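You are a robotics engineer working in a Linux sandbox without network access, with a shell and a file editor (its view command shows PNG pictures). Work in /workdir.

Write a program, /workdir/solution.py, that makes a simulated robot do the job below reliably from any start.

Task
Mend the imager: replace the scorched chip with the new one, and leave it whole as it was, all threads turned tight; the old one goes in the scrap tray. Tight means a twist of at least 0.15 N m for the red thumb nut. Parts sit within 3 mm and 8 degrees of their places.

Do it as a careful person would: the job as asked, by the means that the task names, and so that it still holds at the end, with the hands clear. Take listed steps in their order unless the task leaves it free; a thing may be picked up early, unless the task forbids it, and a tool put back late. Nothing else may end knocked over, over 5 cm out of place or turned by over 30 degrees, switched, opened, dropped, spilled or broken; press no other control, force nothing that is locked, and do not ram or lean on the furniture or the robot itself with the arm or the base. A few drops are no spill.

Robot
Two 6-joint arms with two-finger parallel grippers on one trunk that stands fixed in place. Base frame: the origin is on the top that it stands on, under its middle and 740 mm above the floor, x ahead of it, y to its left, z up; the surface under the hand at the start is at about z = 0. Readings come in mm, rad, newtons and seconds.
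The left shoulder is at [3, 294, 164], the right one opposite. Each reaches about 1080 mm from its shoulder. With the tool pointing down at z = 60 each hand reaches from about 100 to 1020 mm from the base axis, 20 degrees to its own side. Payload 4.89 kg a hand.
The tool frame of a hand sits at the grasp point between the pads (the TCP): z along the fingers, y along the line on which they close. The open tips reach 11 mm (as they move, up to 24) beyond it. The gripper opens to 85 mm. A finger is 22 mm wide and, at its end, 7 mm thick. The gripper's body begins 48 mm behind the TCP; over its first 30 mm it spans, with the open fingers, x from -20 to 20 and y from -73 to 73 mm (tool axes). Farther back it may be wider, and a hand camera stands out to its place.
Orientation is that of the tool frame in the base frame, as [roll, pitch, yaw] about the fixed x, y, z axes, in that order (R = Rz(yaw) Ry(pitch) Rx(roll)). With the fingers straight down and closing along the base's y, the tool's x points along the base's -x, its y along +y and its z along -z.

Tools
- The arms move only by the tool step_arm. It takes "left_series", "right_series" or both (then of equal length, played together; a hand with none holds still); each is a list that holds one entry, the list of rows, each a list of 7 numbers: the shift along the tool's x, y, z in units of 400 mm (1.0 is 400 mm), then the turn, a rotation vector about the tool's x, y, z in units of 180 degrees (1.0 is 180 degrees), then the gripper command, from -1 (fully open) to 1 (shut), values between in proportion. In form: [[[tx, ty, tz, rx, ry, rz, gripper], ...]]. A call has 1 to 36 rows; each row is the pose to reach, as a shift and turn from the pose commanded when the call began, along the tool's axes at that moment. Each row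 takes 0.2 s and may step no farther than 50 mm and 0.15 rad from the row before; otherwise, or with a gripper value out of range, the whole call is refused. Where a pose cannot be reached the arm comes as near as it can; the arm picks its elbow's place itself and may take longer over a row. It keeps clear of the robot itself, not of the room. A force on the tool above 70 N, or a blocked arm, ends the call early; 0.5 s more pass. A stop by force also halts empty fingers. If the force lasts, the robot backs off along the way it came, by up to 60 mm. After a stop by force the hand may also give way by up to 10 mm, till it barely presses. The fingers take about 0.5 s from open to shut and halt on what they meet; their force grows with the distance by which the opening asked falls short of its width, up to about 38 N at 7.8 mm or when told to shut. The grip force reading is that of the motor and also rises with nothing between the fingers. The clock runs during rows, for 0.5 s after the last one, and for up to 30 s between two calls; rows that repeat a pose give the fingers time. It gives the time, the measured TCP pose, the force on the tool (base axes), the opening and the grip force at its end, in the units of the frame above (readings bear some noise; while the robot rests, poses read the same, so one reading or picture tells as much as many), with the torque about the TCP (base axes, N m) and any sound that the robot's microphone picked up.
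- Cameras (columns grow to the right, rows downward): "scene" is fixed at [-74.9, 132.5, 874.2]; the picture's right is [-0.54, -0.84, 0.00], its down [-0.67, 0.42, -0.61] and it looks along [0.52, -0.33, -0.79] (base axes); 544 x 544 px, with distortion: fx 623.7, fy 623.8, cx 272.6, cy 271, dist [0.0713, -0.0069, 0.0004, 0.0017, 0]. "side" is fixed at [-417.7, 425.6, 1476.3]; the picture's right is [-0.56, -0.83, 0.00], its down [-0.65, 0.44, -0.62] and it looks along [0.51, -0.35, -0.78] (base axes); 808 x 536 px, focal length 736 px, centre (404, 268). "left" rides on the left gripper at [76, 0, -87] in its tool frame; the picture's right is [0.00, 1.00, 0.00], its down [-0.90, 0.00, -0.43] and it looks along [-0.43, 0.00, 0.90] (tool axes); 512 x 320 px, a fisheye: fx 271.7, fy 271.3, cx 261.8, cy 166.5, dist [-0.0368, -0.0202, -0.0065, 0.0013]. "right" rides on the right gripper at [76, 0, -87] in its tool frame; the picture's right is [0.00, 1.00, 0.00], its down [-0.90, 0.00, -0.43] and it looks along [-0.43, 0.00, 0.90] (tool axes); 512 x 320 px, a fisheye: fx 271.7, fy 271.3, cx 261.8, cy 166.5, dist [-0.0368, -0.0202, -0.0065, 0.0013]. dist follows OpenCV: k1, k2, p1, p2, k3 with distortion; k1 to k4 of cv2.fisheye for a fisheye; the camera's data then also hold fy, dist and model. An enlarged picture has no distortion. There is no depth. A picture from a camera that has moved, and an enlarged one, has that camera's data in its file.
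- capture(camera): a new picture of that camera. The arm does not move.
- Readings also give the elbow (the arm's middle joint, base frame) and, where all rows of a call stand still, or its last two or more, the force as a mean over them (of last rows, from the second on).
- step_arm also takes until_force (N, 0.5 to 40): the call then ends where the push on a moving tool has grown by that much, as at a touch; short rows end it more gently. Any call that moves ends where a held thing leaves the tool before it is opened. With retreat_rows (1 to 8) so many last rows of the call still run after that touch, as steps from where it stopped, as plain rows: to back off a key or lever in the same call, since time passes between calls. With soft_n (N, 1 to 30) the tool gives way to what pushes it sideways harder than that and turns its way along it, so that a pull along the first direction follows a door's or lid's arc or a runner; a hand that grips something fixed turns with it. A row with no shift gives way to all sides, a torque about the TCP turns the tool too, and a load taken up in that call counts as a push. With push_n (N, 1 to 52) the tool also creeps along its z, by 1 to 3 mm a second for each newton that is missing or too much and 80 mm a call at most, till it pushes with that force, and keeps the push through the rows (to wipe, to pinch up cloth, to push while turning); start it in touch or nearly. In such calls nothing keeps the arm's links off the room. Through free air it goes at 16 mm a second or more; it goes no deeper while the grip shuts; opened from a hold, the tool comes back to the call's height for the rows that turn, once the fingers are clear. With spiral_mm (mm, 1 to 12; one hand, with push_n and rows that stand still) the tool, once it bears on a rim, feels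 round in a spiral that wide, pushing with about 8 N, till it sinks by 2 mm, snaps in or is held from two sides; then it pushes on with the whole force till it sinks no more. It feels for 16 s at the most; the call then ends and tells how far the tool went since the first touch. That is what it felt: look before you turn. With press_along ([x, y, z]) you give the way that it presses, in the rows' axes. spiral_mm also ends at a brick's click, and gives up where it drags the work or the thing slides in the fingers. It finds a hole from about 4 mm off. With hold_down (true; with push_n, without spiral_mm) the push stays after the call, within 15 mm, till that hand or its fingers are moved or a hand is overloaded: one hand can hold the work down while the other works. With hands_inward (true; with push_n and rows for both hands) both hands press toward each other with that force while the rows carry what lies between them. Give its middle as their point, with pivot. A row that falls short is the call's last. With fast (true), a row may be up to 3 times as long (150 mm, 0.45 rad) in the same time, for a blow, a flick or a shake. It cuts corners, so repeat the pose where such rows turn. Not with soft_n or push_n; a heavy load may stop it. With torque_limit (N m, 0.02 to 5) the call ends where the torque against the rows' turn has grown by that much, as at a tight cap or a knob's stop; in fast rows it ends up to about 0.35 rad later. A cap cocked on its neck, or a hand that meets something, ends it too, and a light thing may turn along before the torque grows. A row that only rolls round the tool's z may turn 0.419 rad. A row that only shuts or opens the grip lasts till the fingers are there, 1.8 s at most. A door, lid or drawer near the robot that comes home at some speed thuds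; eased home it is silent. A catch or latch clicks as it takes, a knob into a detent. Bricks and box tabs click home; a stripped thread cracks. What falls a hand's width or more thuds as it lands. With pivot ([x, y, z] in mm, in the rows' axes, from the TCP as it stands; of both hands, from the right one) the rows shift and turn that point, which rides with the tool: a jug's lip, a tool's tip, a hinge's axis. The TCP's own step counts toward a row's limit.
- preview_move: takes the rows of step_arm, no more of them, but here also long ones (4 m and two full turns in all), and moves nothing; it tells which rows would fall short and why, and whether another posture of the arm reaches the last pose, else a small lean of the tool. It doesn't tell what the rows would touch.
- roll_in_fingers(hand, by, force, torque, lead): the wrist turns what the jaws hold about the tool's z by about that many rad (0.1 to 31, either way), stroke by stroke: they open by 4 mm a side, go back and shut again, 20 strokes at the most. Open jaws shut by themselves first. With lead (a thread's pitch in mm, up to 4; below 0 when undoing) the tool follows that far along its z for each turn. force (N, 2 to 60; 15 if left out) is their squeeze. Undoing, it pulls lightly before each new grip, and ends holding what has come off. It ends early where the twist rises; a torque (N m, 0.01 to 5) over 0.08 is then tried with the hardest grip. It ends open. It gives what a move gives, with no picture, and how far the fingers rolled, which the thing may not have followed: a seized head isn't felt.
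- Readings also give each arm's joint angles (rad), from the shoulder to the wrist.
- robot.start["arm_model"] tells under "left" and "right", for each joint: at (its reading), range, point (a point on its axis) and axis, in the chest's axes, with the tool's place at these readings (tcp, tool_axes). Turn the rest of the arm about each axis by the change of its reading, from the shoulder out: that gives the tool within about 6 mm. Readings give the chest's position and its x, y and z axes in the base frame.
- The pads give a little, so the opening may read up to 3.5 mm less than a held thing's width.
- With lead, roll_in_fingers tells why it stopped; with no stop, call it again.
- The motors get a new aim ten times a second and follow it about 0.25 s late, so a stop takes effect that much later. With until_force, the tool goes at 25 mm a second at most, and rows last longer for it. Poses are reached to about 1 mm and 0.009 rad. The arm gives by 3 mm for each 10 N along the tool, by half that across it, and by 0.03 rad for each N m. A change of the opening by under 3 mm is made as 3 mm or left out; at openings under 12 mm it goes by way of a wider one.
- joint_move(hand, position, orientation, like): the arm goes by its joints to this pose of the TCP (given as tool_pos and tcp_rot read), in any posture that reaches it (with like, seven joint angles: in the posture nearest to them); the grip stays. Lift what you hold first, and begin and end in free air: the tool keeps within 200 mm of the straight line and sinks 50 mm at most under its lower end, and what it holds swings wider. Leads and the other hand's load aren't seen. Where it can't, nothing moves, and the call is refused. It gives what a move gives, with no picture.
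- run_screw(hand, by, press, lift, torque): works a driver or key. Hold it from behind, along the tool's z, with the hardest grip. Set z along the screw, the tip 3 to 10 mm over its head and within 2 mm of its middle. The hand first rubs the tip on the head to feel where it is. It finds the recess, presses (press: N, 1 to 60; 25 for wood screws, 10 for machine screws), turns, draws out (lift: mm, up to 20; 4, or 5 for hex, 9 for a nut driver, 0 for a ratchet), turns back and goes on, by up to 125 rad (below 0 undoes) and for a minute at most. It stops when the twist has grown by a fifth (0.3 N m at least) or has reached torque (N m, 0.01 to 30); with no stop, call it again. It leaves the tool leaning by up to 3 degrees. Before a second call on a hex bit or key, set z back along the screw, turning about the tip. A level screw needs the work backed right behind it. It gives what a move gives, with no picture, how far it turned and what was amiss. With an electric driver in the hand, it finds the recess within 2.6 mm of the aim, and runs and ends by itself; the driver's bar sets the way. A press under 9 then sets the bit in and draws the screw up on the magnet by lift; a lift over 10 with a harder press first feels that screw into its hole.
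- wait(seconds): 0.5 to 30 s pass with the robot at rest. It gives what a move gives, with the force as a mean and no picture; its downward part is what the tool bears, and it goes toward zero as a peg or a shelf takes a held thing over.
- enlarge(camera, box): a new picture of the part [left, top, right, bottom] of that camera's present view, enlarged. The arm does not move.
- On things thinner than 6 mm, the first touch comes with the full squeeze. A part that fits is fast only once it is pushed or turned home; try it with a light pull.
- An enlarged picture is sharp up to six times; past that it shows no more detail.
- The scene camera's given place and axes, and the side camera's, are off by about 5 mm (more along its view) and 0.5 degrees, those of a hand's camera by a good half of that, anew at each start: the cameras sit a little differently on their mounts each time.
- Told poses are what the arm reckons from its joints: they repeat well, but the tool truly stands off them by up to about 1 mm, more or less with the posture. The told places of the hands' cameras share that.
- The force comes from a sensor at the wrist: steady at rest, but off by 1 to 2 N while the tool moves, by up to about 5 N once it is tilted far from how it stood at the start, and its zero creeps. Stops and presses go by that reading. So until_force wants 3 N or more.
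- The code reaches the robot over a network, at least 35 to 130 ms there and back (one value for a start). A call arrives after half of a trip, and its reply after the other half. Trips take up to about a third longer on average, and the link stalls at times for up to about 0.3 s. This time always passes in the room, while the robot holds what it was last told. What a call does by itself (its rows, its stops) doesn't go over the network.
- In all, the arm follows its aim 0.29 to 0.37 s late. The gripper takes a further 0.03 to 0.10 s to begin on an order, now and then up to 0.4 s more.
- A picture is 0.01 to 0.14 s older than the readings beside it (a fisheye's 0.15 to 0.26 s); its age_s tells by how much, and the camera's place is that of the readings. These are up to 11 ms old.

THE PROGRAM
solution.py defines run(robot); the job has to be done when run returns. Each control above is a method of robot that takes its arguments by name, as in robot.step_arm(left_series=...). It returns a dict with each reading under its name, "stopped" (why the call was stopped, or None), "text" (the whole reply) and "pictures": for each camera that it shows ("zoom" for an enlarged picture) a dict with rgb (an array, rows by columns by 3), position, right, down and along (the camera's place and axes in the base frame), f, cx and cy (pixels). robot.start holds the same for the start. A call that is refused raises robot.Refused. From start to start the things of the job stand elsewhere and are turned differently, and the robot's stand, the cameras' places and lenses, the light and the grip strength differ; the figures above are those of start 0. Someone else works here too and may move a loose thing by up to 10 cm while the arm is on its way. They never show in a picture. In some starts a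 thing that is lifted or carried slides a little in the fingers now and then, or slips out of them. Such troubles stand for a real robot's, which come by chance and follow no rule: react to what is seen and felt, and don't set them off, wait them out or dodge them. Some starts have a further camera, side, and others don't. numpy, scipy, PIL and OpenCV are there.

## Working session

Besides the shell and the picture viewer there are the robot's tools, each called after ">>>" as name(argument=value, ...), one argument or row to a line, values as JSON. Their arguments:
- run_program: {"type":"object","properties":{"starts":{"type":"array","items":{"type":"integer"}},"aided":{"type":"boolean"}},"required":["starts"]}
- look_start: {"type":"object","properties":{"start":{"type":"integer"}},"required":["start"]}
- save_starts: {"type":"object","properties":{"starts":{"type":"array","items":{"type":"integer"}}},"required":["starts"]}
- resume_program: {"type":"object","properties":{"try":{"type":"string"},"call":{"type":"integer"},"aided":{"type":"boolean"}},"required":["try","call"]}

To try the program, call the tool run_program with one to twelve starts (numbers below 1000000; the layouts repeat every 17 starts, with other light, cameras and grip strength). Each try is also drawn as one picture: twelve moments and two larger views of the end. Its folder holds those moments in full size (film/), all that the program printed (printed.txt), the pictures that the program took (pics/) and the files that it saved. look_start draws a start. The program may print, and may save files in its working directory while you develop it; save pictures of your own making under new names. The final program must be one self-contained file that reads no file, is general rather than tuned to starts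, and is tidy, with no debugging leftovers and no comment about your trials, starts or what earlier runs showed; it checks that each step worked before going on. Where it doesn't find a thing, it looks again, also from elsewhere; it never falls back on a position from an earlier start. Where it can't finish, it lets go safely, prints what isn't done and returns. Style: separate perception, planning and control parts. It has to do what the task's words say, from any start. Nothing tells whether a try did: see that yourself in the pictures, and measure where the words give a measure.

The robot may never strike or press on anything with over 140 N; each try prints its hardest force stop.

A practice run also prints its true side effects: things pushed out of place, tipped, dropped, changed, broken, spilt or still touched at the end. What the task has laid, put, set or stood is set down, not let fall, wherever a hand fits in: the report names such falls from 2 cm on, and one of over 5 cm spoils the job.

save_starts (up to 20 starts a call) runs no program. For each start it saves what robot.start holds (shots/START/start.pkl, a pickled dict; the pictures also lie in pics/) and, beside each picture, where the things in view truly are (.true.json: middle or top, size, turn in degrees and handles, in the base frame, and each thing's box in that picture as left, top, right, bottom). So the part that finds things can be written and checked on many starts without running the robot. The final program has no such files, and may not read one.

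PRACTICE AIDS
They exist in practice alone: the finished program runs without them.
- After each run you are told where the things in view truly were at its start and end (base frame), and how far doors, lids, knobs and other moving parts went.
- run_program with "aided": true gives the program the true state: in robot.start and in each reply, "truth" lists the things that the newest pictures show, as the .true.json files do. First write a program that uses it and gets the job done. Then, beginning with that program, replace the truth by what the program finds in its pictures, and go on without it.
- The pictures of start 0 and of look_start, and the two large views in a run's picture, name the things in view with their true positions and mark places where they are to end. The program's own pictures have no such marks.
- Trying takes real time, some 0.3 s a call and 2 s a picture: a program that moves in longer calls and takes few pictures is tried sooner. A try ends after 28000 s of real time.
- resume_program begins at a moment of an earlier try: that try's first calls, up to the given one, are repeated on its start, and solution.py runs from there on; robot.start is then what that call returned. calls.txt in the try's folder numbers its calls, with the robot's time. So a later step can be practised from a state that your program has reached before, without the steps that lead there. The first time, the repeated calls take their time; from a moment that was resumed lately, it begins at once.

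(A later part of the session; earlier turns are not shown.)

```bash
cd /workdir; cat src/50_planning* src/60_arm*
```

```text
# --------------------------------------------------------------------------------------
# Planning: routes, viewpoints, grasps and places to put things
# --------------------------------------------------------------------------------------


class Wrist:
    """Relates tool poses to the angle of the arm's last joint, so that routes never run into its stop."""

    LIMIT = 2.85

    def __init__(self, model):
        points, axes = np.array(model["point"]), np.array(model["axis"])
        self.base = points[0, :2]
        self.length = points[5, 2] - model["tcp"][2]
        self.offset = np.dot(points[6] - points[0], axes[1])

    def _spoke(self, place, pointing):
        """From the axis of the arm's base to the wrist, as a complex number."""
        return complex(*((place - self.length * pointing)[:2] - self.base))

    def across(self, place, pointing=-UP):
        """The direction of the elbow's axis."""
        spoke = self._spoke(place, pointing)
        heading = np.angle(spoke) - np.arcsin(np.clip(self.offset / abs(spoke), -1, 1))
        return np.array([-np.sin(heading), np.cos(heading), 0])

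    def outward(self, place):
        return unit((*(place[:2] - self.base), 0))

    def room(self, tool):
        """How far the wrist is from the arm's base. With too little room the arm is in its own way."""
        return abs(self._spoke(tool[:3, 3], tool[:3, 2]))

    def angle(self, tool):
        across = self.across(tool[:3, 3], tool[:3, 2])
        return np.arctan2(across @ tool[:3, 0], across @ tool[:3, 1])

    def tool(self, place, angle, pointing=-UP):
        across = self.across(np.asarray(place, float), pointing)
        closing = unit(across - pointing * (across @ pointing))
        return pose(place, np.column_stack([np.cross(closing, pointing), closing, pointing])) @ level(0, 0, 0, angle)

    def between(self, start, end, share):
        """A pose on the way from one to another: round the arm's base, with the wrist turning evenly."""
        first, last = (self._spoke(tool[:3, 3], tool[:3, 2]) for tool in (start, end))
        spoke = first * (last / first) ** share
        mixed = (1 - share) * start + share * end
        pointing = unit(mixed[:3, 2])
        place = (*(self.base + (spoke.real, spoke.imag) + self.length * pointing[:2]), mixed[2, 3])
        return self.tool(place, (1 - share) * self.angle(start) + share * self.angle(end), pointing)

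    def route(self, start, end, stride=35, turn=0.14):
        """Even steps from one pose to another, none longer than stride or turning by more than turn."""
        count = 1
        while True:
            path = [self.between(start, end, (k + 1) / count) for k in range(count)]
            excess = np.max(np.array(list(map(difference, [start] + path, path))) / (stride, turn))
            if excess <= 1:
                return path
            count = max(count + 1, int(count * excess))


@dataclass
class Hold:
    """How a part sits in the hand: its pose is in the tool frame."""

    part: Thing
    grip: Grip
    pose: np.ndarray

    def tool_for(self, where):
        return where @ inv(self.pose)


@dataclass
class Target:
    """A pose that a part may be brought to, and how much less welcome it is than the best."""

    pose: np.ndarray
    cost: float = 0.0
    in_imager: bool = False


def backed_off(tool, by):
    return tool @ pose(-by * UP)


def hold_of(part, grip, lean, rise):
    """The hold that results when the hand leans about its closing line, with its lowest corner kept as deep."""
    turn = (level(0, 0, 0, grip.turn) @ pose(turn=(np.pi, 0, 0)) @ pose(turn=(0, lean, 0)))[:3, :3]
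    down = -UP if part.pose[2, 2] > 0.85 else -part.pose[2, :3]
    slope = np.arctan2(down @ turn[:, 0], down @ turn[:, 2])
    sine, depth = abs(np.sin(slope)), grip.depth - rise
    aside = min(11 - depth * sine, 20 * abs(slope))
    ahead = (depth - (11 - aside) * sine) / max(np.cos(slope), 0.3) - tip_reach(grip.width)
    return Hold(part, grip, inv(pose(grip.pinch + turn @ (-np.sign(slope) * aside, 0, ahead), turn)))


class Planner:
    """Chooses poses and routes for the hand from what is known of the things and the ground."""

    def __init__(self, arm, kit, ground):
        self.arm, self.wrist, self.kit, self.ground = arm, arm.wrist, kit, ground

    def heights(self, but=None):
        return self.ground.heights(self.kit.placed(but))

    def shortfalls(self, tools, gaps, hold=None):
        """How far the hand and its load would have to rise at each pose to pass well clear of everything."""
        points = np.vstack([hand_points(gap) for gap in gaps]
                           + ([apply(hold.pose, hold.part.shape.lines[::2, :3])] if hold else []))
        heights = np.maximum(widened(self.heights(hold and hold.part), 14), LOOSE_HEIGHT - 4) + 12
        return np.array([max(0, overlap(heights, apply(tool, points))) for tool in tools])

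    def route(self, start, end, gaps, hold=None):
        """Straight up as far as need be, across above all that is in the way, and straight down."""
        across = [start] + self.wrist.route(start, end, stride=25)
        told = np.array([tool[2, 3] for tool in across])
        needed = told + ndimage.maximum_filter1d(self.shortfalls(across, gaps, hold), 3)
        flown = np.minimum(np.maximum.accumulate(needed), np.maximum.accumulate(needed[::-1])[::-1])
        corners = [start, *map(raised, across, flown - told), end]
        return [tool for before, after in zip(corners, corners[1:]) if max(difference(before, after)) > 1e-3
                for tool in self.wrist.route(before, after)] or [end]

    def can_visit(self, tools, gaps, hold=None):
        """Whether the arm can get from where it is to the first of some poses, and straight on through the rest."""
        legs = [self.wrist.route(start, end, stride=15) for start, end in zip(tools, tools[1:])]
        return self.arm.reaches(sum(legs, self.route(self.arm.aim, tools[0], gaps, hold)))

    def viewpoint(self, point, angle, distance):
        """A pose that points at a point, with the wrist at about an angle; None if there is none to be reached.

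        It leans where the arm's base is too near for pointing down, and is raised where things are in the way.
        """
        for lean in np.arange(0, 0.81, 0.1):
            pointing = -np.cos(lean) * UP - np.sin(lean) * self.wrist.outward(point)
            if self.wrist.room(self.wrist.tool(point - distance * pointing, 0, pointing)) > 275:
                break
        offsets = np.array([0, 0.4, -0.4, 0.8, -0.8])
        tools = [self.wrist.tool(point - distance * pointing, turn, pointing)
                 for turn in np.clip(angle + offsets, -2.7, 2.7)]
        rises = self.shortfalls(tools, [FULL_GAP])
        choices = (raised(tools[k], rises[k]) for k in np.argsort(rises + 60 * np.abs(offsets)))
        return next((tool for tool in choices if self.can_visit([tool], [FULL_GAP])), None)

    def awkwardness(self, tool, grip, heights):
        """The cost of having the hand at a pose: for leaning, for being cramped, and for touching things."""
        tilt, room, angle = angle_between(tool[:3, 2], -UP), self.wrist.room(tool), abs(self.wrist.angle(tool))
        if tilt > 1.1 or room < 195 or angle > self.wrist.LIMIT:
            return np.inf
        clash = max(overlap(heights, apply(tool, hand_points(gap))) for gap in (grip.width, grip.opening))
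        return 3 * tilt + max(0, 270 - room) / 15 + 0.1 * angle + 3 * max(0, clash + 1)

    def grasps(self, part, spoilt):
        """(cost, hold) pairs for taking a part where it lies, the cheapest first.

        A nut is best not held end on to the camera, which then could not tell how it swings.
        """
        heights, found = self.heights(part), []
        for grip, lean, rise in itertools.product(part.grips, np.arange(-31, 32) / 10, (0, 1.5, 3)):
            hold = hold_of(part, grip, lean, rise)
            tool = hold.tool_for(part.pose)
            cost = self.awkwardness(tool, grip, heights)
            if np.isfinite(cost):
                cost += 2 * abs(lean) * (part.pose[2, 2] > 0.85) + rise + 4 * abs(tool[2, 1]) + 0.5 * (not grip.seats)
                cost += 3 * (part.round and abs(unit(apply(tool, CAMERA) - part.centre) @ part.pose[:3, 2]) > 0.9)
                cost += 3 * sum(np.all(np.array(difference(tool, tried)) < (4, 0.25)) for tried in spoilt)
                found.append((cost, hold))
        return sorted(found, key=lambda pair: pair[0])

    def release_pose(self, hold, target, heights):
        """Where the hand lets go: on the studs that is as low as the fingers get."""
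        tool = hold.tool_for(target.pose)
        if target.in_imager:
            tool = raised(tool, np.clip(overlap(heights, apply(tool, hand_points(hold.grip.width))) + 0.7, 0, 11))
        return tool

    def cost_of_putting(self, hold, target, heights):
        tool = self.release_pose(hold, target, heights)
        if target.in_imager and not (hold.grip.seats and angle_between(tool[:3, 2], -UP) < 0.13):
            return np.inf
        return target.cost + self.awkwardness(tool, hold.grip, heights)

    def choose_grasp(self, part, targets, spoilt):
        """The hold in which a part is best taken, so that it can be put at one of the targets."""
        heights, plans = self.heights(part), []
        for cost, hold in self.grasps(part, spoilt)[:120]:
            if cost < 25 + min((plan[0] for plan in plans), default=np.inf):
                plans.append((cost + min(self.cost_of_putting(hold, target, heights) for target in targets), hold))
        for cost, hold in sorted(plans, key=lambda plan: plan[0])[:40]:
            tool = hold.tool_for(part.pose)
            if np.isfinite(cost) and self.can_visit([backed_off(tool, 40), tool, raised(tool, 90)], [FULL_GAP]):
                return hold
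        raise Failure(f"there is no way to take hold of the {part.name} where it lies")

    def choose_target(self, hold, targets):
        heights = self.heights(hold.part)
        costs = np.array([self.cost_of_putting(hold, target, heights) for target in targets])
        for k in np.argsort(costs)[:20]:
            tool = hold.tool_for(targets[k].pose)
            if np.isfinite(costs[k]) and self.can_visit([tool, backed_off(tool, 40)], [hold.grip.width], hold):
                return targets[k]
        raise Mishap(f"the {hold.part.name} cannot be put down as it is held")

    def targets_in_imager(self, part):
        seat = raised(self.kit.seat_of(part), NUT_ON_STUD if part.round else 0)
        count = 12 if part.round else 2 if part is self.kit.new_chip else 1
        return [Target(seat @ level(0, 0, 0, 2 * np.pi * k / count), in_imager=True) for k in range(count)]

    def targets_in_tray(self, part):
        spots = [(apply(self.kit.tray.pose, (x, y, TRAY_FLOOR)), np.hypot(x, y) / 25)
                 for x in (0, -26, 26) for y in (0, -11, 11)]
        return [Target(level(*spot, yaw_of(self.kit.tray.pose) + k * np.pi / 6), cost)
                for spot, cost in spots if not under(self.ground.barred, spot) for k in range(12)]

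    def targets_on_table(self, part, cost=0.0):
        """Free places near the imager: upright, or for a part that is upside down also halfway to that."""
        imager = self.kit.housing.pose
        free = distance_to((self.heights(part) > 0) | self.ground.barred) - part.shape.radius
        reach = distance_from(self.wrist.base)
        costs = (distance_from(imager[:3, 3]) + 8 * np.maximum(0, 30 - free) + 4 * np.maximum(0, 290 - reach)
                 + 4 * np.maximum(0, reach - 620) + 8 * np.maximum(0, 130 - distance_to(self.ground.tall))) / 200
        costs[free < 10] = np.inf
        rests = [(part.rests[0], 0)] + [(rest, 20) for rest in part.rests if part.pose[2, 2] + 0.5 < rest[2, 2] < 0.9]
        targets = []
        for _ in range(3):
            cell = np.unravel_index(costs.argmin(), MAP_SIZE)
            for (rest, detour), turn in itertools.product(rests, np.arange(-5, 7) * np.pi / 6):
                targets.append(Target(level(*MAP[cell], yaw_of(imager) + turn) @ rest,
                                      cost + costs[cell] + detour + 0.2 * abs(turn) * (not part.round)))
            costs[distance_from(MAP[cell]) < 90] = np.inf
        return targets


# --------------------------------------------------------------------------------------
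# Control: the arm
# --------------------------------------------------------------------------------------

MOST_ROWS = 36


class Arm:
    """Drives one arm by poses in the base frame, and keeps its latest readings."""

    def __init__(self, robot, side):
        self.robot, self.side = robot, side
        self.wrist = Wrist(robot.start["arm_model"][side])
        self._read(robot.start)
        self.aim = self.tool
        self.opening = FULL_GAP

    def _read(self, reply):
        self.tool = pose(reply[f"{self.side}_tool_pos"],
                         Rotation.from_euler("xyz", reply[f"{self.side}_tcp_rot"]).as_matrix())
        self.gap = reply[f"{self.side}_finger_gap"]
        self.force = reply.get(f"{self.side}_mean force", reply[f"{self.side}_wrist_force"])
        self.twist = -np.dot(reply[f"{self.side}_torque"], self.tool[:3, 2])

    def _series(self, path):
        """The rows for some poses. Their rotation vectors run on past half a turn instead of flipping over."""
        rows, last = [], np.zeros(3)
        for step in inv(self.aim) @ path:
            turn = turn_of(step)
            last = turn - 2 * np.pi * unit(turn) if norm(turn - last) > np.pi else turn
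            rows.append([*map(float, (*step[:3, 3] / 400, *last / np.pi, 1 - 2 * self.opening / FULL_GAP))])
        return {f"{self.side}_series": [rows]}

    def reaches(self, path):
        rows = path[::-1][::1 + (len(path) - 1) // MOST_ROWS][::-1]
        return "every row is in reach" in self.robot.preview_move(**self._series(rows))["text"]

    def play(self, path, **options):
        """Go through some poses. Gives the reason if it ends early."""
        for first in range(0, len(path), MOST_ROWS):
            rows = path[first:first + MOST_ROWS]
            reply = self.robot.step_arm(**self._series(rows), **options)
            self._read(reply)
            short = "out of reach" in reply["text"]
            self.aim = self.tool if reply["stopped"] or short or "push_n" in options else rows[-1]
            if short:
                raise Cramped("the arm could not reach a pose")
            if "left the tool" in (reply["stopped"] or ""):
                raise Mishap("the part slipped out of the fingers")
            if reply["stopped"]:
                return reply["stopped"]
        return None

    def fly(self, path):
        """Go through free air and come to rest; the pose read there corrects the one taken as commanded."""
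        stopped = self.play(path + path[-1:] * 2)
        if stopped:
            raise Mishap(f"the arm was stopped on its way: {stopped}")
        self.aim = self.wrist.between(self.aim, self.tool, 0.5)

    def move(self, tool):
        self.fly(self.wrist.route(self.aim, tool))

    def rise_to(self, height):
        self.move(raised(self.aim, max(0, height - self.aim[2, 3])))

    def feel(self, tool, force, stride=5):
        """Go slowly to a pose. Gives whether it was reached without meeting such a force."""
        return not self.play(self.wrist.route(self.aim, tool, stride) + [tool] * 2, until_force=force)

    def make_room(self):
        self.feel(pose(35 * self.wrist.outward(self.aim[:3, 3]) + 15 * UP) @ self.aim, 12)

    def grip(self, opening):
        self.opening = opening
        self.play([self.aim] * 2)

    def stroke(self, by, advance, **options):
        """Roll about the tool's axis while advancing along it. Gives the reason if it ends early."""
        shares = np.linspace(0, 1, 2 + int(abs(by) / 0.4))[1:]
        return self.play([self.aim @ level(0, 0, share * advance, share * by) for share in shares], **options)

    def pull(self, by):
        """Rise a little. Gives by how many newtons the hand is held back there."""
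        self.play([self.aim] * 3)
        before = self.force[2]
        self.play([raised(self.aim, by)] * 4)
        return before - self.force[2]

    def wiggle_in(self):
        """Press lightly, and feel round till the held part sinks."""
        self.play([self.aim] * 3, push_n=8, spiral_mm=3)

    def twist_after(self, by):
        """Roll on a little and pause. Gives the twist, in N m, that then holds the hand back."""
        self.play([self.aim @ level(0, 0, PITCH * by / (2 * np.pi), by)] * 3)
        return self.twist

    def fold_away(self):
        """Raise the hand, draw it in till the upper arm stands upright, and only then swing it aside."""
        self.rise_to(400)
        base = np.append(self.wrist.base, 0)
        across = self.wrist.across(self.aim[:3, 3])
        ahead = np.cross(across, UP)
        self.move(pose(min(0, 390 - ahead @ (self.aim[:3, 3] - base)) * ahead) @ self.aim)
        self.move(moved(self.aim, pose(base), (0, 0, 0, 0, 0, max(0, -0.33 - np.arctan2(ahead[1], ahead[0])))))
```

```bash
cd /workdir; cat src/70_skills*
```

```text
# --------------------------------------------------------------------------------------
# Control: looking for things
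# --------------------------------------------------------------------------------------

WIDE, CLOSE, HELD = [100, 0, 420, 320], [150, 40, 370, 260], [140, 60, 400, 320]
SURVEY_HEIGHT = 340
SURVEYS = [[(450, -350, 2.7), (280, -230, 2.7), (220, -40, 1.5), (300, -200, -1.2)],
           [(420, -130, 0.0), (480, -420, -0.5), (330, -500, 1.5), (260, -150, 0.3)]]
SURE, FAIR, DOUBTFUL = 0.7, 0.56, 0.4


class Scout:
    """Takes the hand camera where it is needed, and keeps the things' poses up to date."""

    def __init__(self, arm, kit, ground, planner):
        self.arm, self.kit, self.ground, self.planner = arm, kit, ground, planner
        self.mount = np.eye(4)

    def look(self, box):
        picture = self.arm.robot.enlarge(camera=self.arm.side, box=box)["pictures"]["zoom"]
        return View(picture, self.arm.tool, self.arm.gap, self.mount)

    def look_from(self, tool, box):
        route = self.planner.route(self.arm.aim, tool, [self.arm.opening, FULL_GAP])
        self.arm.opening = FULL_GAP
        self.arm.fly(route)
        return self.look(box)

    def circle(self, point, distance, box, count):
        """Views of a point from several sides, each taken only when it is asked for."""
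        first = np.clip(self.arm.wrist.angle(self.arm.aim), -2.6, 2.6)
        for k in range(count):
            angle = (first - np.copysign(2 * np.pi / count * k, first) + np.pi) % (2 * np.pi) - np.pi
            tool = self.planner.viewpoint(point, angle, distance)
            if tool is not None:
                yield self.look_from(tool, box)

    def survey(self, spots):
        """Views of the whole table from above everything on it."""
        return [self.look_from(self.arm.wrist.tool((x, y, SURVEY_HEIGHT), angle), WIDE) for x, y, angle in spots]

    def look_past(self, place):
        """Look back from above a tall thing that stands near a place, to see how far it leans away from there."""
        toward = (self.ground.nearest_wall(place) - place) * (1, 1, 0)
        if 1 < norm(toward) < 150:
            facing = level(*(place + toward + 45 * unit(toward))[:2], SURVEY_HEIGHT, np.arctan2(toward[1], toward[0]))
            angle = self.arm.wrist.angle(facing @ pose(turn=(np.pi, 0, 0)))
            tool = self.arm.wrist.tool(facing[:3, 3], np.clip(angle, -2.7, 2.7))
            if self.planner.can_visit([tool], [FULL_GAP]):
                self.ground.learn([self.look_from(tool, WIDE)], self.kit.placed())

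    def find_imager(self, views):
        """Whether the imager was found. Views from round it also tell how the camera sits on its mount."""
        kit = self.kit
        sightings = search(views, kit.whole, [], self.ground.low)
        if not sightings or sightings[0].merit < 0.35:
            return False
        imager = lens_forward(views, level(*sightings[0].pose[:2, 3], 0, yaw_of(sightings[0].pose)))
        outlines = [(kit.housing.shape, np.eye(4))] + [(part.shape, part.seat) for part in (kit.board, *kit.nuts)]
        self.mount, imager = calibrate(views, outlines, imager, self.mount, (6, 4, 3, 2))
        kit.assemble(imager)
        close = list(self.circle(apply(imager, 75 * UP), 105, CLOSE, 4))
        self.mount, imager = calibrate(views + close, outlines, imager, self.mount, (12, 9, 6, 4, 3, 2, 2))
        kit.assemble(imager)
        views += close
        return agreement(close, kit.housing.shape, imager, kit.placed(kit.housing)) > DOUBTFUL

    def take_stock(self):
        """Find the imager, the tray and the new chip, and map the table."""
        self.arm.rise_to(SURVEY_HEIGHT)
        views = []
        for spots in SURVEYS:
            views += self.survey(spots)
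            if self.find_imager(views):
                break
        else:
            raise Failure("the imager was not found")
        for seen in search(views, self.kit.tray, self.kit.placed(self.kit.tray), self.ground.low)[:1]:
            self.kit.tray.pose = seen.pose
        self.ground.learn(views, self.kit.placed())
        self.look_past(self.kit.housing.centre)
        self.locate(self.kit.tray, views)
        self.locate(self.kit.new_chip, views)

    def guesses(self, thing, expected, views):
        """Poses worth a close look: where the thing should be, then what ever wider looks suggest."""
        def best_in(pictures):
            places = []
            for seen in search(pictures, thing, self.kit.placed(thing), self.ground.low):
                if len(places) < 3 and all(thing.apart(seen.pose, place) > 30 for place in places):
                    places.append(seen.pose)
            return places

        if expected is not None:
            yield expected
            yield from best_in(list(self.circle(apply(expected, thing.shape.centre), 150, WIDE, 3)))
        yield from best_in(views) if views else ()
        for spots in SURVEYS:
            yield from best_in(self.survey(spots))

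    def examine(self, thing, guess):
        """The best sighting of a thing at or near a guess, from as many sides as it takes to be sure of it."""
        others, centre = self.kit.placed(thing), apply(guess, thing.shape.centre)
        region = self.ground.low & (distance_from(centre) < 70)
        views, seen = [], Sighting(guess, 0)
        for view in self.circle(centre, 100 if thing.grips else 140, CLOSE, 3):
            views.append(view)
            seen = find_lying(views, thing, guess, others)
            shift, turn = difference(guess @ pose(thing.shape.centre), seen.pose @ pose(thing.shape.centre))
            if seen.merit > SURE and shift < 0.9 * len(views) and turn < 0.06 * len(views) and guess[2, 2] > 0.999:
                break
            if len(views) > 1:
                seen = max([seen, *search(views, thing, others, region)[:1]], key=lambda sighting: sighting.merit)
                if seen.merit > SURE:
                    break
        if seen.merit > DOUBTFUL:
            seen = settled(views, thing, seen, others)
            self.ground.learn(views, [*others, (thing.shape, seen.pose)])
        return seen

    def locate(self, thing, views=()):
        """Bring a thing's pose up to date. Only a sighting in views that were aimed right at it counts."""
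        expected, best = thing.pose, Sighting(None, DOUBTFUL)
        for guess in self.guesses(thing, expected, views):
            seen = self.examine(thing, guess)
            if seen.merit > DOUBTFUL and thing.apart(seen.pose, guess) > 20:
                guess, seen = seen.pose, self.examine(thing, seen.pose)
            if seen.merit > best.merit and thing.apart(seen.pose, guess) <= 20:
                best = seen
            if best.merit > FAIR:
                break
        if best.pose is None:
            raise Failure(f"the {thing.name} was not found")
        thing.pose = thing.alike(best.pose, np.eye(4) if expected is None else expected)

    def gauge(self, thing):
        """Measure a thing that has been located more exactly, from all sides."""
        views = list(self.circle(thing.centre, 100, CLOSE, 3))
        thing.pose = refine(views, thing, thing.pose, ANY_WAY, self.kit.placed(thing)).pose

    def check_hold(self, hold):
        """Bring a hold up to date with how the part lies in the fingers."""
        tool = self.arm.tool
        seen = find_in_hand(self.look(HELD), hold.part, tool @ hold.pose, hold.grip.pinch, self.kit.placed(hold.part))
        if seen.merit < DOUBTFUL:
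            raise Mishap(f"the {hold.part.name} does not lie in the fingers as it should")
        hold.pose = inv(tool) @ hold.part.alike(seen.pose, tool @ hold.pose)


# --------------------------------------------------------------------------------------
# Control: handling the parts
# --------------------------------------------------------------------------------------

SWEEP = 2.6
ADVANCE = PITCH * SWEEP / np.pi
SNUG, TIGHT = 0.12, 0.22  # N m


class Hand:
    """Takes, puts and turns parts."""

    def __init__(self, arm, kit, ground, planner, scout):
        self.arm, self.kit, self.ground, self.planner, self.scout = arm, kit, ground, planner, scout
        self.hold = None

    def travel(self, tool, opening):
        """Go to a pose above all that is in the way, and slowly where the hand comes near things."""
        gaps = [self.hold.grip.width] if self.hold else [self.arm.opening, opening]
        shortfall = self.planner.shortfalls([tool], gaps, self.hold)[0]
        route = self.planner.route(self.arm.aim, raised(tool, shortfall), gaps, self.hold)
        self.arm.opening = opening
        self.arm.fly(route)
        if shortfall > 1 and not self.arm.feel(tool, 12):
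            self.arm.move(route[-1])
            raise Mishap("the hand met something on its way down")

    def reach_round(self, tool, grip):
        """Bring the open fingers to both sides of a part."""
        self.travel(backed_off(tool, 40), grip.opening)
        if not self.arm.feel(tool, 12) and difference(self.arm.tool, tool)[0] > 2:
            self.arm.move(backed_off(tool, 40))
            raise Mishap("the fingers met something on their way down")

    def close_on(self, grip):
        self.arm.grip(0)
        if abs(self.arm.gap - grip.width) > 4:
            self.let_go(grip)
            raise Mishap("the fingers did not close on the part")

    def let_go(self, grip):
        self.hold = None
        self.arm.grip(min(FULL_GAP, max(grip.opening, self.arm.gap + 8)))
        self.arm.move(backed_off(self.arm.aim, 40))

    def lift(self):
        """Raise the held part straight up till it is clear of the studs and all else."""
        rise = max(12, self.planner.shortfalls([self.arm.aim], [self.hold.grip.width], self.hold)[0])
        if not self.arm.feel(raised(self.arm.aim, rise), 40):
            self.hold.part.pose = self.arm.tool @ self.hold.pose
            self.let_go(self.hold.grip)
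            raise Mishap("the part is stuck")

    def pick(self, hold):
        self.reach_round(hold.tool_for(hold.part.pose), hold.grip)
        self.close_on(hold.grip)
        try:
            self.scout.check_hold(hold)
        except Mishap:
            self.let_go(hold.grip)
            raise
        self.hold = hold
        self.lift()

    def put(self, target):
        """Carry the held part to a target, look how it lies in the fingers by now, and lower it."""
        hold = self.hold
        hover = (STUD_TOP + 12 if target.in_imager else LOOSE_HEIGHT + 12) - target.pose[2, 3]
        self.travel(raised(hold.tool_for(target.pose), hover), 0)
        self.scout.check_hold(hold)
        heights = self.planner.heights(hold.part)
        if not np.isfinite(self.planner.cost_of_putting(hold, target, heights)):
            raise Mishap(f"the {hold.part.name} has slid in the fingers")
        above, tool = raised(hold.tool_for(target.pose), hover - 6), self.planner.release_pose(hold, target, heights)
        self.arm.move(above)
        if target.in_imager:
            self.fit(above, tool)
        elif not self.arm.feel(raised(tool, -0.4), 12, stride=3) and self.arm.tool[2, 3] > tool[2, 3] + 3:
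            self.ground.bar(target.pose[:3, 3], 20)
            raise Mishap("something is in the way where the part was to go")
        hold.part.pose = target.pose
        self.let_go(hold.grip)

    def fit(self, above, tool):
        """Lower the held part over the studs or between the guides, feeling for its way where it catches."""
        if self.arm.feel(raised(tool, 0.5), 6, stride=3):
            return
        for _ in range(4):
            self.arm.wiggle_in()
            if self.arm.tool[2, 3] < tool[2, 3] + 1.5:
                return
        self.arm.feel(raised(self.arm.aim, above[2, 3] - self.arm.aim[2, 3]), 40)
        raise Mishap(f"the {self.hold.part.name} did not go down into its place")

    def recover(self):
        """Find out after a mishap whether the part is still held; if not, it is sought below the hand."""
        if self.hold:
            self.arm.grip(0)
            if self.arm.gap < self.hold.grip.width - 4:
                part, self.hold.part.pose = self.hold.part, self.arm.tool @ self.hold.pose
                drop = -overlap(heights_of(self.kit.placed(part)), apply(part.pose, part.shape.outline))
                part.pose = raised(part.pose, -max(drop, 0))
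                self.hold = None
                self.arm.move(backed_off(self.arm.aim, 50))

    def over_nut(self, nut, angle):
        """Bring the open fingers round a nut on its stud."""
        grip = nut.grips[0]
        height = nut.pose[2, 3] + grip.pinch[2] - grip.depth + tip_reach(grip.width)
        tool = self.arm.wrist.tool((*self.kit.seat_of(nut)[:2, 3], height), angle)
        self.reach_round(tool, grip)
        return tool, grip

    def wind_back(self, grip, tool):
        self.arm.grip(grip.opening)
        self.arm.stroke(self.arm.wrist.angle(tool) - self.arm.wrist.angle(self.arm.aim), 0)
        self.arm.move(tool)

    def unscrew(self, nut):
        """Turn a nut off its stud, and lift it."""
        tool, grip = self.over_nut(nut, SWEEP)
        below = tool[2, 3] - nut.pose[2, 3]
        for _ in range(14):
            self.close_on(grip)
            self.arm.stroke(-2 * SWEEP, -ADVANCE)
            tool = raised(tool, ADVANCE)
            nut.pose = raised(self.kit.seat_of(nut), tool[2, 3] - below - nut.seat[2, 3])
            if nut.pose[2, 3] > nut.seat[2, 3] + NUT_ON_STUD - 1.5:
                if self.arm.pull(2.5) < 2.5:
                    self.hold = Hold(nut, grip, pose(below * UP, (np.pi, 0, 0)))
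                    self.lift()
                    return
                self.arm.play([raised(self.arm.aim, -2.5)])
            self.wind_back(grip, tool)
        self.let_go(grip)
        raise Mishap("the nut does not come off")

    def screw_down(self, nut, by):
        """Turn a nut so far down its stud, unless it comes to bear before that."""
        tool, grip = self.over_nut(nut, -SWEEP)
        strokes = int(np.ceil(by / ADVANCE))
        for stroke in range(strokes):
            if stroke:
                self.wind_back(grip, raised(tool, -stroke * by / strokes))
            self.close_on(grip)
            bears = self.arm.stroke(2 * np.pi * by / strokes / PITCH, by / strokes, torque_limit=SNUG)
            nut.pose = raised(nut.pose, -by / strokes)
            if bears:
                break
        self.let_go(grip)

    def tighten(self, nut):
        """Turn a nut with the hardest grip till it takes more than the twist asked for, and then a little more.

        Single readings jitter, so the three highest count. In the end the fingers slip round the nut's head.
        """
        _, grip = self.over_nut(nut, -SWEEP)
        idle, twists = self.arm.twist, [0, 0, 0]
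        self.close_on(grip)
        while len(twists) < 34 and np.mean(twists[-3:]) < TIGHT:
            twists = sorted([*twists, self.arm.twist_after(0.13) - idle])
        self.arm.stroke(1.0, 0)
        self.let_go(grip)
        nut.pose = self.kit.seat_of(nut)
        if np.mean(twists[-3:]) < TIGHT:
            raise Mishap("the nut turns without coming tight")
```

```bash
cd /workdir; cat src/80_job*; cat dev/wrap.py dev/lib.py dev/ed.py; cat build.sh
```

```text
# --------------------------------------------------------------------------------------
# The job
# --------------------------------------------------------------------------------------

ATTEMPTS = 10


class Job:
    """The steps of the repair. Each is repeated until a look shows that it has worked."""

    def __init__(self, robot):
        self.arm, self.idle_arm, self.kit = Arm(robot, "right"), Arm(robot, "left"), Kit()
        self.ground = Ground(self.arm.wrist.base)
        self.planner = Planner(self.arm, self.kit, self.ground)
        self.scout = Scout(self.arm, self.kit, self.ground, self.planner)
        self.hand = Hand(self.arm, self.kit, self.ground, self.planner, self.scout)

    def steps(self):
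        kit = self.kit
        return [("look over the table", self.prepare, ()),
                *((f"take off the {part.name}", self.take_off, (part,)) for part in [*kit.nuts, *kit.stack[::-1]]),
                ("put the scorched chip in the scrap tray", self.scrap, (kit.old_chip,)),
                *((f"fit the {part.name}", self.refit, (part,)) for part in [kit.new_chip, *kit.stack]),
                *(("screw on the thumb nut", self.run_down, (nut,)) for nut in kit.nuts),
                ("turn the thumb nuts tight", self.fasten, ())]

    def prepare(self):
        with suppress(Mishap):
            self.idle_arm.fold_away()
        self.ground.bar(self.idle_arm.aim[:3, 3], 200)
        self.scout.take_stock()

    def on_table(self, part):
        return part.pose[2, 3] < 1.5 and part.pose[2, 2] > np.cos(0.1)

    def in_tray(self, part):
        return np.all(np.abs(apply(inv(self.kit.tray.pose), part.centre)) < (55, 40, 22))

    def offset_from_seat(self, part):
        """How far a part is beside its seat, how far above it, and how much it is turned against it."""
        seat = self.kit.seat_of(part)
        where = part.alike(part.pose, seat)
        beside = apply(where, part.shape.centre) - apply(seat, part.shape.centre)
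        return norm(beside[:2]), beside[2], difference(where, seat)[1]

    def in_place(self, part):
        """Whether a part is in its seat; for a nut, whether it is on its stud."""
        beside, above, turn = self.offset_from_seat(part)
        if part.round:
            return beside < 3 and -2 < above < NUT_ON_STUD + 2 and turn < 0.2
        return beside < 2 and abs(above) < 1.3 and turn < 0.07

    @contextmanager
    def attempt(self, name):
        """Gets the hand ready for another go if what is done within goes wrong."""
        try:
            yield
        except Mishap as mishap:
            print(f"{name}: {mishap}; trying again")
            with suppress(Mishap):
                if isinstance(mishap, Cramped):
                    self.arm.make_room()
                self.hand.recover()

    def carry_out(self, name, step, things):
        for _ in range(4):
            with self.attempt(name):
                return step(*things)
        raise Failure("one step keeps going wrong")

    def bring(self, part, targets, arrived, watched=()):
        """Move a part to one of some targets, by way of the table where it has to be taken anew."""
        spoilt = []
        for _ in range(ATTEMPTS):
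            with self.attempt(part.name):
                if not self.hand.hold:
                    for thing in (*watched, part):
                        self.scout.locate(thing)
                    if arrived(part):
                        return
                    self.take(part, targets(part), spoilt)
                self.hand.put(self.planner.choose_target(self.hand.hold, targets(part)))
        raise Failure(f"the {part.name} could not be brought to its place")

    def take(self, part, targets, spoilt):
        if self.in_place(part) and part.round:
            self.hand.unscrew(part)
            return
        if self.in_place(part):
            part.pose = part.alike(self.kit.seat_of(part), part.pose)
        else:
            self.scout.look_past(part.centre)
        hold = self.planner.choose_grasp(part, targets, spoilt)
        spoilt.append(hold.tool_for(part.pose))
        self.hand.pick(hold)

    def or_table(self, targets):
        return lambda part: targets(part) + self.planner.targets_on_table(part, cost=8)

    def take_off(self, part):
        self.bring(part, self.planner.targets_on_table, self.on_table)

    def scrap(self, part):
        self.bring(part, self.or_table(self.planner.targets_in_tray), self.in_tray, [self.kit.tray])

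    def refit(self, part):
        self.bring(part, self.or_table(self.planner.targets_in_imager), self.in_place)

    def run_down(self, nut):
        """Put a nut on its stud and turn it down to just above the cooler; anew if its thread does not catch."""
        before = np.inf
        for _ in range(ATTEMPTS):
            self.refit(nut)
            self.scout.gauge(nut)
            gap = self.offset_from_seat(nut)[1]
            if gap < 1.4:
                return
            with self.attempt(nut.name):
                if gap > max(before, NUT_ON_STUD) - 1:
                    before = np.inf
                    self.hand.unscrew(nut)
                else:
                    before = gap
                    self.hand.screw_down(nut, min(gap, NUT_ON_STUD - 0.5) - 0.8)
        raise Failure("a thumb nut does not go down its stud")

    def fasten(self):
        """Tighten the nuts in turn, since one alone would tip the stack, and see that all sits as it should."""
        for nut in self.kit.nuts:
            self.hand.screw_down(nut, max(self.offset_from_seat(nut)[1], 0) + 0.6)
        for nut in self.kit.nuts:
            self.hand.tighten(nut)
        for part in (self.kit.cooler, *self.kit.nuts):
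            self.scout.gauge(part)
            if not self.in_place(part) or self.offset_from_seat(part)[1] > 1.3:
                raise Mishap(f"the {part.name} does not sit down")

    def withdraw(self):
        """Set down what is still held, and lift the hand clear."""
        if self.hand.hold:
            hold = self.hand.hold
            try:
                self.hand.put(self.planner.choose_target(hold, self.planner.targets_on_table(hold.part)))
            except Mishap:
                self.arm.feel(raised(self.arm.aim, -self.arm.aim[2, 3]), 6)
                self.hand.let_go(hold.grip)
        self.arm.rise_to(220)


def run(robot):
    job = Job(robot)
    steps = job.steps()
    try:
        while steps:
            job.carry_out(*steps[0])
            steps.pop(0)
        print("The imager is mended.")
    except (Failure, Mishap, robot.Refused) as trouble:
        print(f"Stopped: {trouble}. Not done: {'; '.join(name for name, _, _ in steps)}.")
    try:
        job.withdraw()
    except (Mishap, robot.Refused) as trouble:
        print(f"The hand could not be drawn clear: {trouble}")


# ---- development wrapper ----
import pickle as _pk, time as _tm, traceback as _tb
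_LOG = open('log.txt', 'w'); _S = dict(clock=0, truth=[], depth=0, n=0, calls=0); _V = []
def _log(*a): _LOG.write(f"{_S['clock']:6.1f} " + ' ' * _S['depth'] + ' '.join(map(str, a)) + '\n'); _LOG.flush()
def _p(m): return f"[{m[0,3]:.1f} {m[1,3]:.1f} {m[2,3]:.1f} yaw {np.degrees(yaw_of(m)):.0f} tilt {np.degrees(np.arccos(np.clip(abs(m[2,2]),0,1))):.1f}{'v' if m[2,2]<0 else ''}]"
_NAMES = {'thumb nut': 'red thumb nut', 'cooler': 'finned chip cooler', 'driver board': 'chip driver board'}
def _truth(thing, where):
    c = apply(where, thing.shape.centre)
    T = [t for t in _S['truth'] if t['name'] == _NAMES.get(thing.name, thing.name) and 'centre' in t]
    if not T: return ''
    t = min(T, key=lambda t: norm(c - t['centre']))
    return f"err {(c - t['centre']).round(1)} T yaw {t['yaw']} tilt {t['tilt']}"
class _Proxy:
    def __init__(s, r): s._r = r; s.start = r.start; s.Refused = r.Refused
    def __getattr__(s, n):
        def call(**k):
            r = (_HOOK and _HOOK(s._r, n, k)) or getattr(s._r, n)(**k); _S['calls'] += 1
            _S['clock'] = r.get('clock', _S['clock'])
            if n == 'enlarge': _S['truth'] = r.get('truth') or []
            if n == 'preview_move' and 'every row is in reach' not in r['text']: _log('preview no', r['text'][:260].replace(chr(10), ' | '))
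            if n == 'roll_in_fingers': _log('roll', [l for l in r['text'].split('\n') if 'roll' in l or 'twist' in l], r['right_torque'])
            if n == 'step_arm' and (r['stopped'] or 'heard' in r['text'] or 'out of reach' in r['text'] or 'push_n' in k):
                _log('#', _S['calls'], 'STOP', (r['stopped'] or '')[:70], r['right_tool_pos'], 'gap', r['right_finger_gap'], 'F', r['right_wrist_force'], r.get('heard', ''))
            return r
        return call
def _trace(owner, name, before=None, after=None):
    f = getattr(owner, name) if isinstance(owner, type) else owner[name]
    def g(*a, **k):
        if before: _log(name, before(*a, **k))
        _S['depth'] += 1; t0 = _tm.process_time()
        try: r = f(*a, **k)
        except (Mishap, Failure) as e: _log(name, '!!', e); raise
        finally: _S['depth'] -= 1
        if after: _log(name, '->', after(r, *a, **k), f"cpu {_tm.process_time()-t0:.1f}" if _tm.process_time()-t0 > 3 else '')
        return r
    setattr(owner, name, g) if isinstance(owner, type) else owner.__setitem__(name, g)
_look = Scout.look
def _look2(s, box):
    pic = s.arm.robot.enlarge(camera=s.arm.side, box=box)["pictures"]["zoom"]
    v = View(pic, s.arm.tool, s.arm.gap, s.mount); v.n = len(_V)
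    _V.append(dict(pic={k: x for k, x in pic.items() if k != 'rgb'}, tool=s.arm.tool, gap=s.arm.gap, mount=s.mount, truth=_S['truth'], call=_S['calls'], poses=[t.pose for t in s.kit.all]))
    cv2.imwrite(f'w{v.n:03d}.png', pic['rgb'][..., ::-1]); _pk.dump(_V, open('views.pkl', 'wb'))
    return v
Scout.look = _look2
_G = globals()
def _save(job):
    _pk.dump(dict(poses=[t.pose for t in job.kit.all], ground=job.ground.__dict__, mount=job.scout.mount, step=_S['step']), open(f"state{_S['step']:02d}.pkl", 'wb'))
_steps = Job.steps
def _steps2(job):
    def wrapped(k, name, f):
        def g(*a):
            _S['step'] = k; _save(job); _log(f"== {k} {name} call {_S['calls']}"); f(*a)
        return g
    steps = [(name, wrapped(k, name, f), a) for k, (name, f, a) in enumerate(_steps(job))]
    if _RESUME:
        d = _pk.load(open(f'/workdir/runs/{_RESUME[0]}/state{_RESUME[1]:02d}.pkl', 'rb'))
        for t, p in zip(job.kit.all, d['poses']): t.pose = p
        job.ground.__dict__.update(d['ground']); job.scout.mount = d['mount']; job.arm.opening = job.arm.gap
        steps = steps[_RESUME[1]:_RESUME[2]]
    return steps
Job.steps = _steps2; _RESUME = None
_trace(Scout, 'gauge', after=lambda r, s, t: f"{t.name} {_p(t.pose)} {_truth(t, t.pose)}")
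_trace(Scout, 'examine', after=lambda r, s, t, g: f"{t.name} w{len(_V)-1} " + f"{_p(r.pose)} m {r.merit:.2f} {_truth(t, r.pose)}")
_trace(_G, 'search', after=lambda r, v, t, *a: f"{t.name} w{[x.n for x in v]} " + ' '.join(f"{_p(x.pose)} {x.merit:.2f}" for x in r[:1]))
_trace(_G, 'find_in_hand', after=lambda r, v, p, e, *a: f"w{v.n} m {r.merit:.2f} d {(inv(v.hand[1]) @ r.pose @ pose(a[0]) - inv(v.hand[1]) @ e @ pose(a[0]))[:3, 3].round(1)} {turn_of(inv(v.hand[1]) @ r.pose @ inv(e) @ v.hand[1]).round(3)} {_truth(p, r.pose)}")
_trace(_G, 'calibrate', after=lambda r, *a: f"{r[0][:3, 3].round(1)} {turn_of(r[0]).round(4)} {_p(r[1])}")
_trace(Planner, 'choose_grasp', after=lambda h, s, p, *a: f"{h.grip.pinch} turn {h.grip.turn:.1f} tool {_p(h.tool_for(p.pose))} q7 {s.wrist.angle(h.tool_for(p.pose)):.1f}")
_trace(Planner, 'choose_target', after=lambda t, s, h, *a: f"{_p(t.pose)} {t.in_imager} tool {_p(h.tool_for(t.pose))}")
_tw = Arm.twist_after
def _tw2(s, by):
    r = _tw(s, by); _LOG.write(f'{r:.2f} '); return r
Arm.twist_after = _tw2
_trace(Scout, 'look_past', after=lambda r, s, p: f"w{len(_V)-1} wall {norm((s.ground.nearest_wall(p) - p)[:2]):.0f}")
_trace(Arm, 'pull', after=lambda r, s, *a: f"{r:.1f} z {s.tool[2, 3]}")
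_trace(Hand, 'fit', after=lambda r, s, a, t: f"{(s.arm.tool - t)[:3, 3].round(1)} {difference(s.arm.tool, t)[1]:.3f} F {s.arm.force}")
for _n in ('pick', 'put', 'unscrew', 'screw_down', 'tighten', 'reach_round', 'close_on'): _trace(Hand, _n)
_HOOK = None
_run = run
def run(robot):
    try: _run(_Proxy(robot))
    except Exception: _log(_tb.format_exc()); print(_tb.format_exc()[-600:])
    _log('END', _tm.process_time())
import glob,pickle,time,json,sys,os
for f in sorted(glob.glob('/workdir/src/*.py')): exec(compile(open(f).read(),f,'exec'))
def overlay(view,things,scale=1,col=(255,0,255)):
    im=cv2.resize(view.rgb.astype('u1'),None,fx=scale,fy=scale,interpolation=cv2.INTER_CUBIC)
    for sh,w in things:
        L=sh.edges_seen_from(apply(inv(w),view.eye))
        for u in view.project(apply(w,L[:,:3])): cv2.circle(im,(int((u[0]+.5)*scale),int((u[1]+.5)*scale)),0,col,-1)
    return im
def save(ims,cols,name='/workdir/pics/a.png',size=None):
    if size: ims=[cv2.resize(i,(size,size*i.shape[0]//i.shape[1]),interpolation=cv2.INTER_AREA) for i in ims]
    ims=list(ims)+[np.zeros_like(ims[0])]*(-len(ims)%cols)
    cv2.imwrite(name,np.vstack([np.hstack(ims[i:i+cols]) for i in range(0,len(ims),cols)])[...,::-1])
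class Run:
    def __init__(s,name):
        s.dir=glob.glob(f'/workdir/runs/{name}')[0]; s.V=pickle.load(open(s.dir+'/views.pkl','rb'))
    def view(s,n):
        d=s.V[n]; v=View({**d['pic'],'rgb':cv2.imread(f'{s.dir}/w{n:03d}.png')[...,::-1]},d['tool'],d['gap'],d['mount']); v.n=n; v.truth={t['name']:t for t in d['truth'] if 'centre' in t}; return v
    def kit(s,n):
        k=Kit()
        for t,p in zip(k.all,s.V[n]['poses']): t.pose=p
        return k
def P(m): return f"[{m[0,3]:.1f} {m[1,3]:.1f} {m[2,3]:.1f} yaw {np.degrees(yaw_of(m)):.0f} tilt {np.degrees(np.arccos(np.clip(m[2,2],-1,1))):.1f}]"
def show(v,th,where,others=(),r=100,s=2):
    pts,nr,goal,off,cl=v.match(th.shape,where,2,others)
    u=np.clip(v.project(apply(where,th.shape.centre)).astype(int),0,511)
    im=np.pad(v.rgb.astype('u1'),((r,r),(r,r),(0,0)))[u[1]:u[1]+2*r,u[0]:u[0]+2*r]
    im=cv2.resize(im,(400,400),interpolation=cv2.INTER_CUBIC); s=200/r
    for p,o,c in zip(v.project(apply(where,pts)),off,cl):
        g=c*(abs(o)<1.6)
        cv2.circle(im,tuple(int(x) for x in (p-u+r+.5)*s),1,(0,255,0) if g>.5 else (255,0,255),-1)
    return im

def sub(f, old, new):
    s=open(f).read(); assert s.count(old)==1,(f,old,s.count(old)); open(f,'w').write(s.replace(old,new))
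def between(f,a,b,new):
    s=open(f).read(); i=s.index(a); j=s.index(b,i) if b else len(s); open(f,'w').write(s[:i]+new+s[j:])
H,GE,T,V,G,F,P,A,S,J=['/workdir/src/'+n+'.py' for n in '00_head 10_geometry 20_things 30_view 33_ground 35_fit 50_planning 60_arm 70_skills 80_job'.split()]
#!/bin/bash
# build.sh [extra dev files]: concatenate the sources into solution.py
cd /workdir; cat src/*.py "$@" > solution.py; python3 -m pyflakes solution.py 2>/dev/null; python3 -c "import ast;ast.parse(open('solution.py').read())"; wc -l solution.py
```

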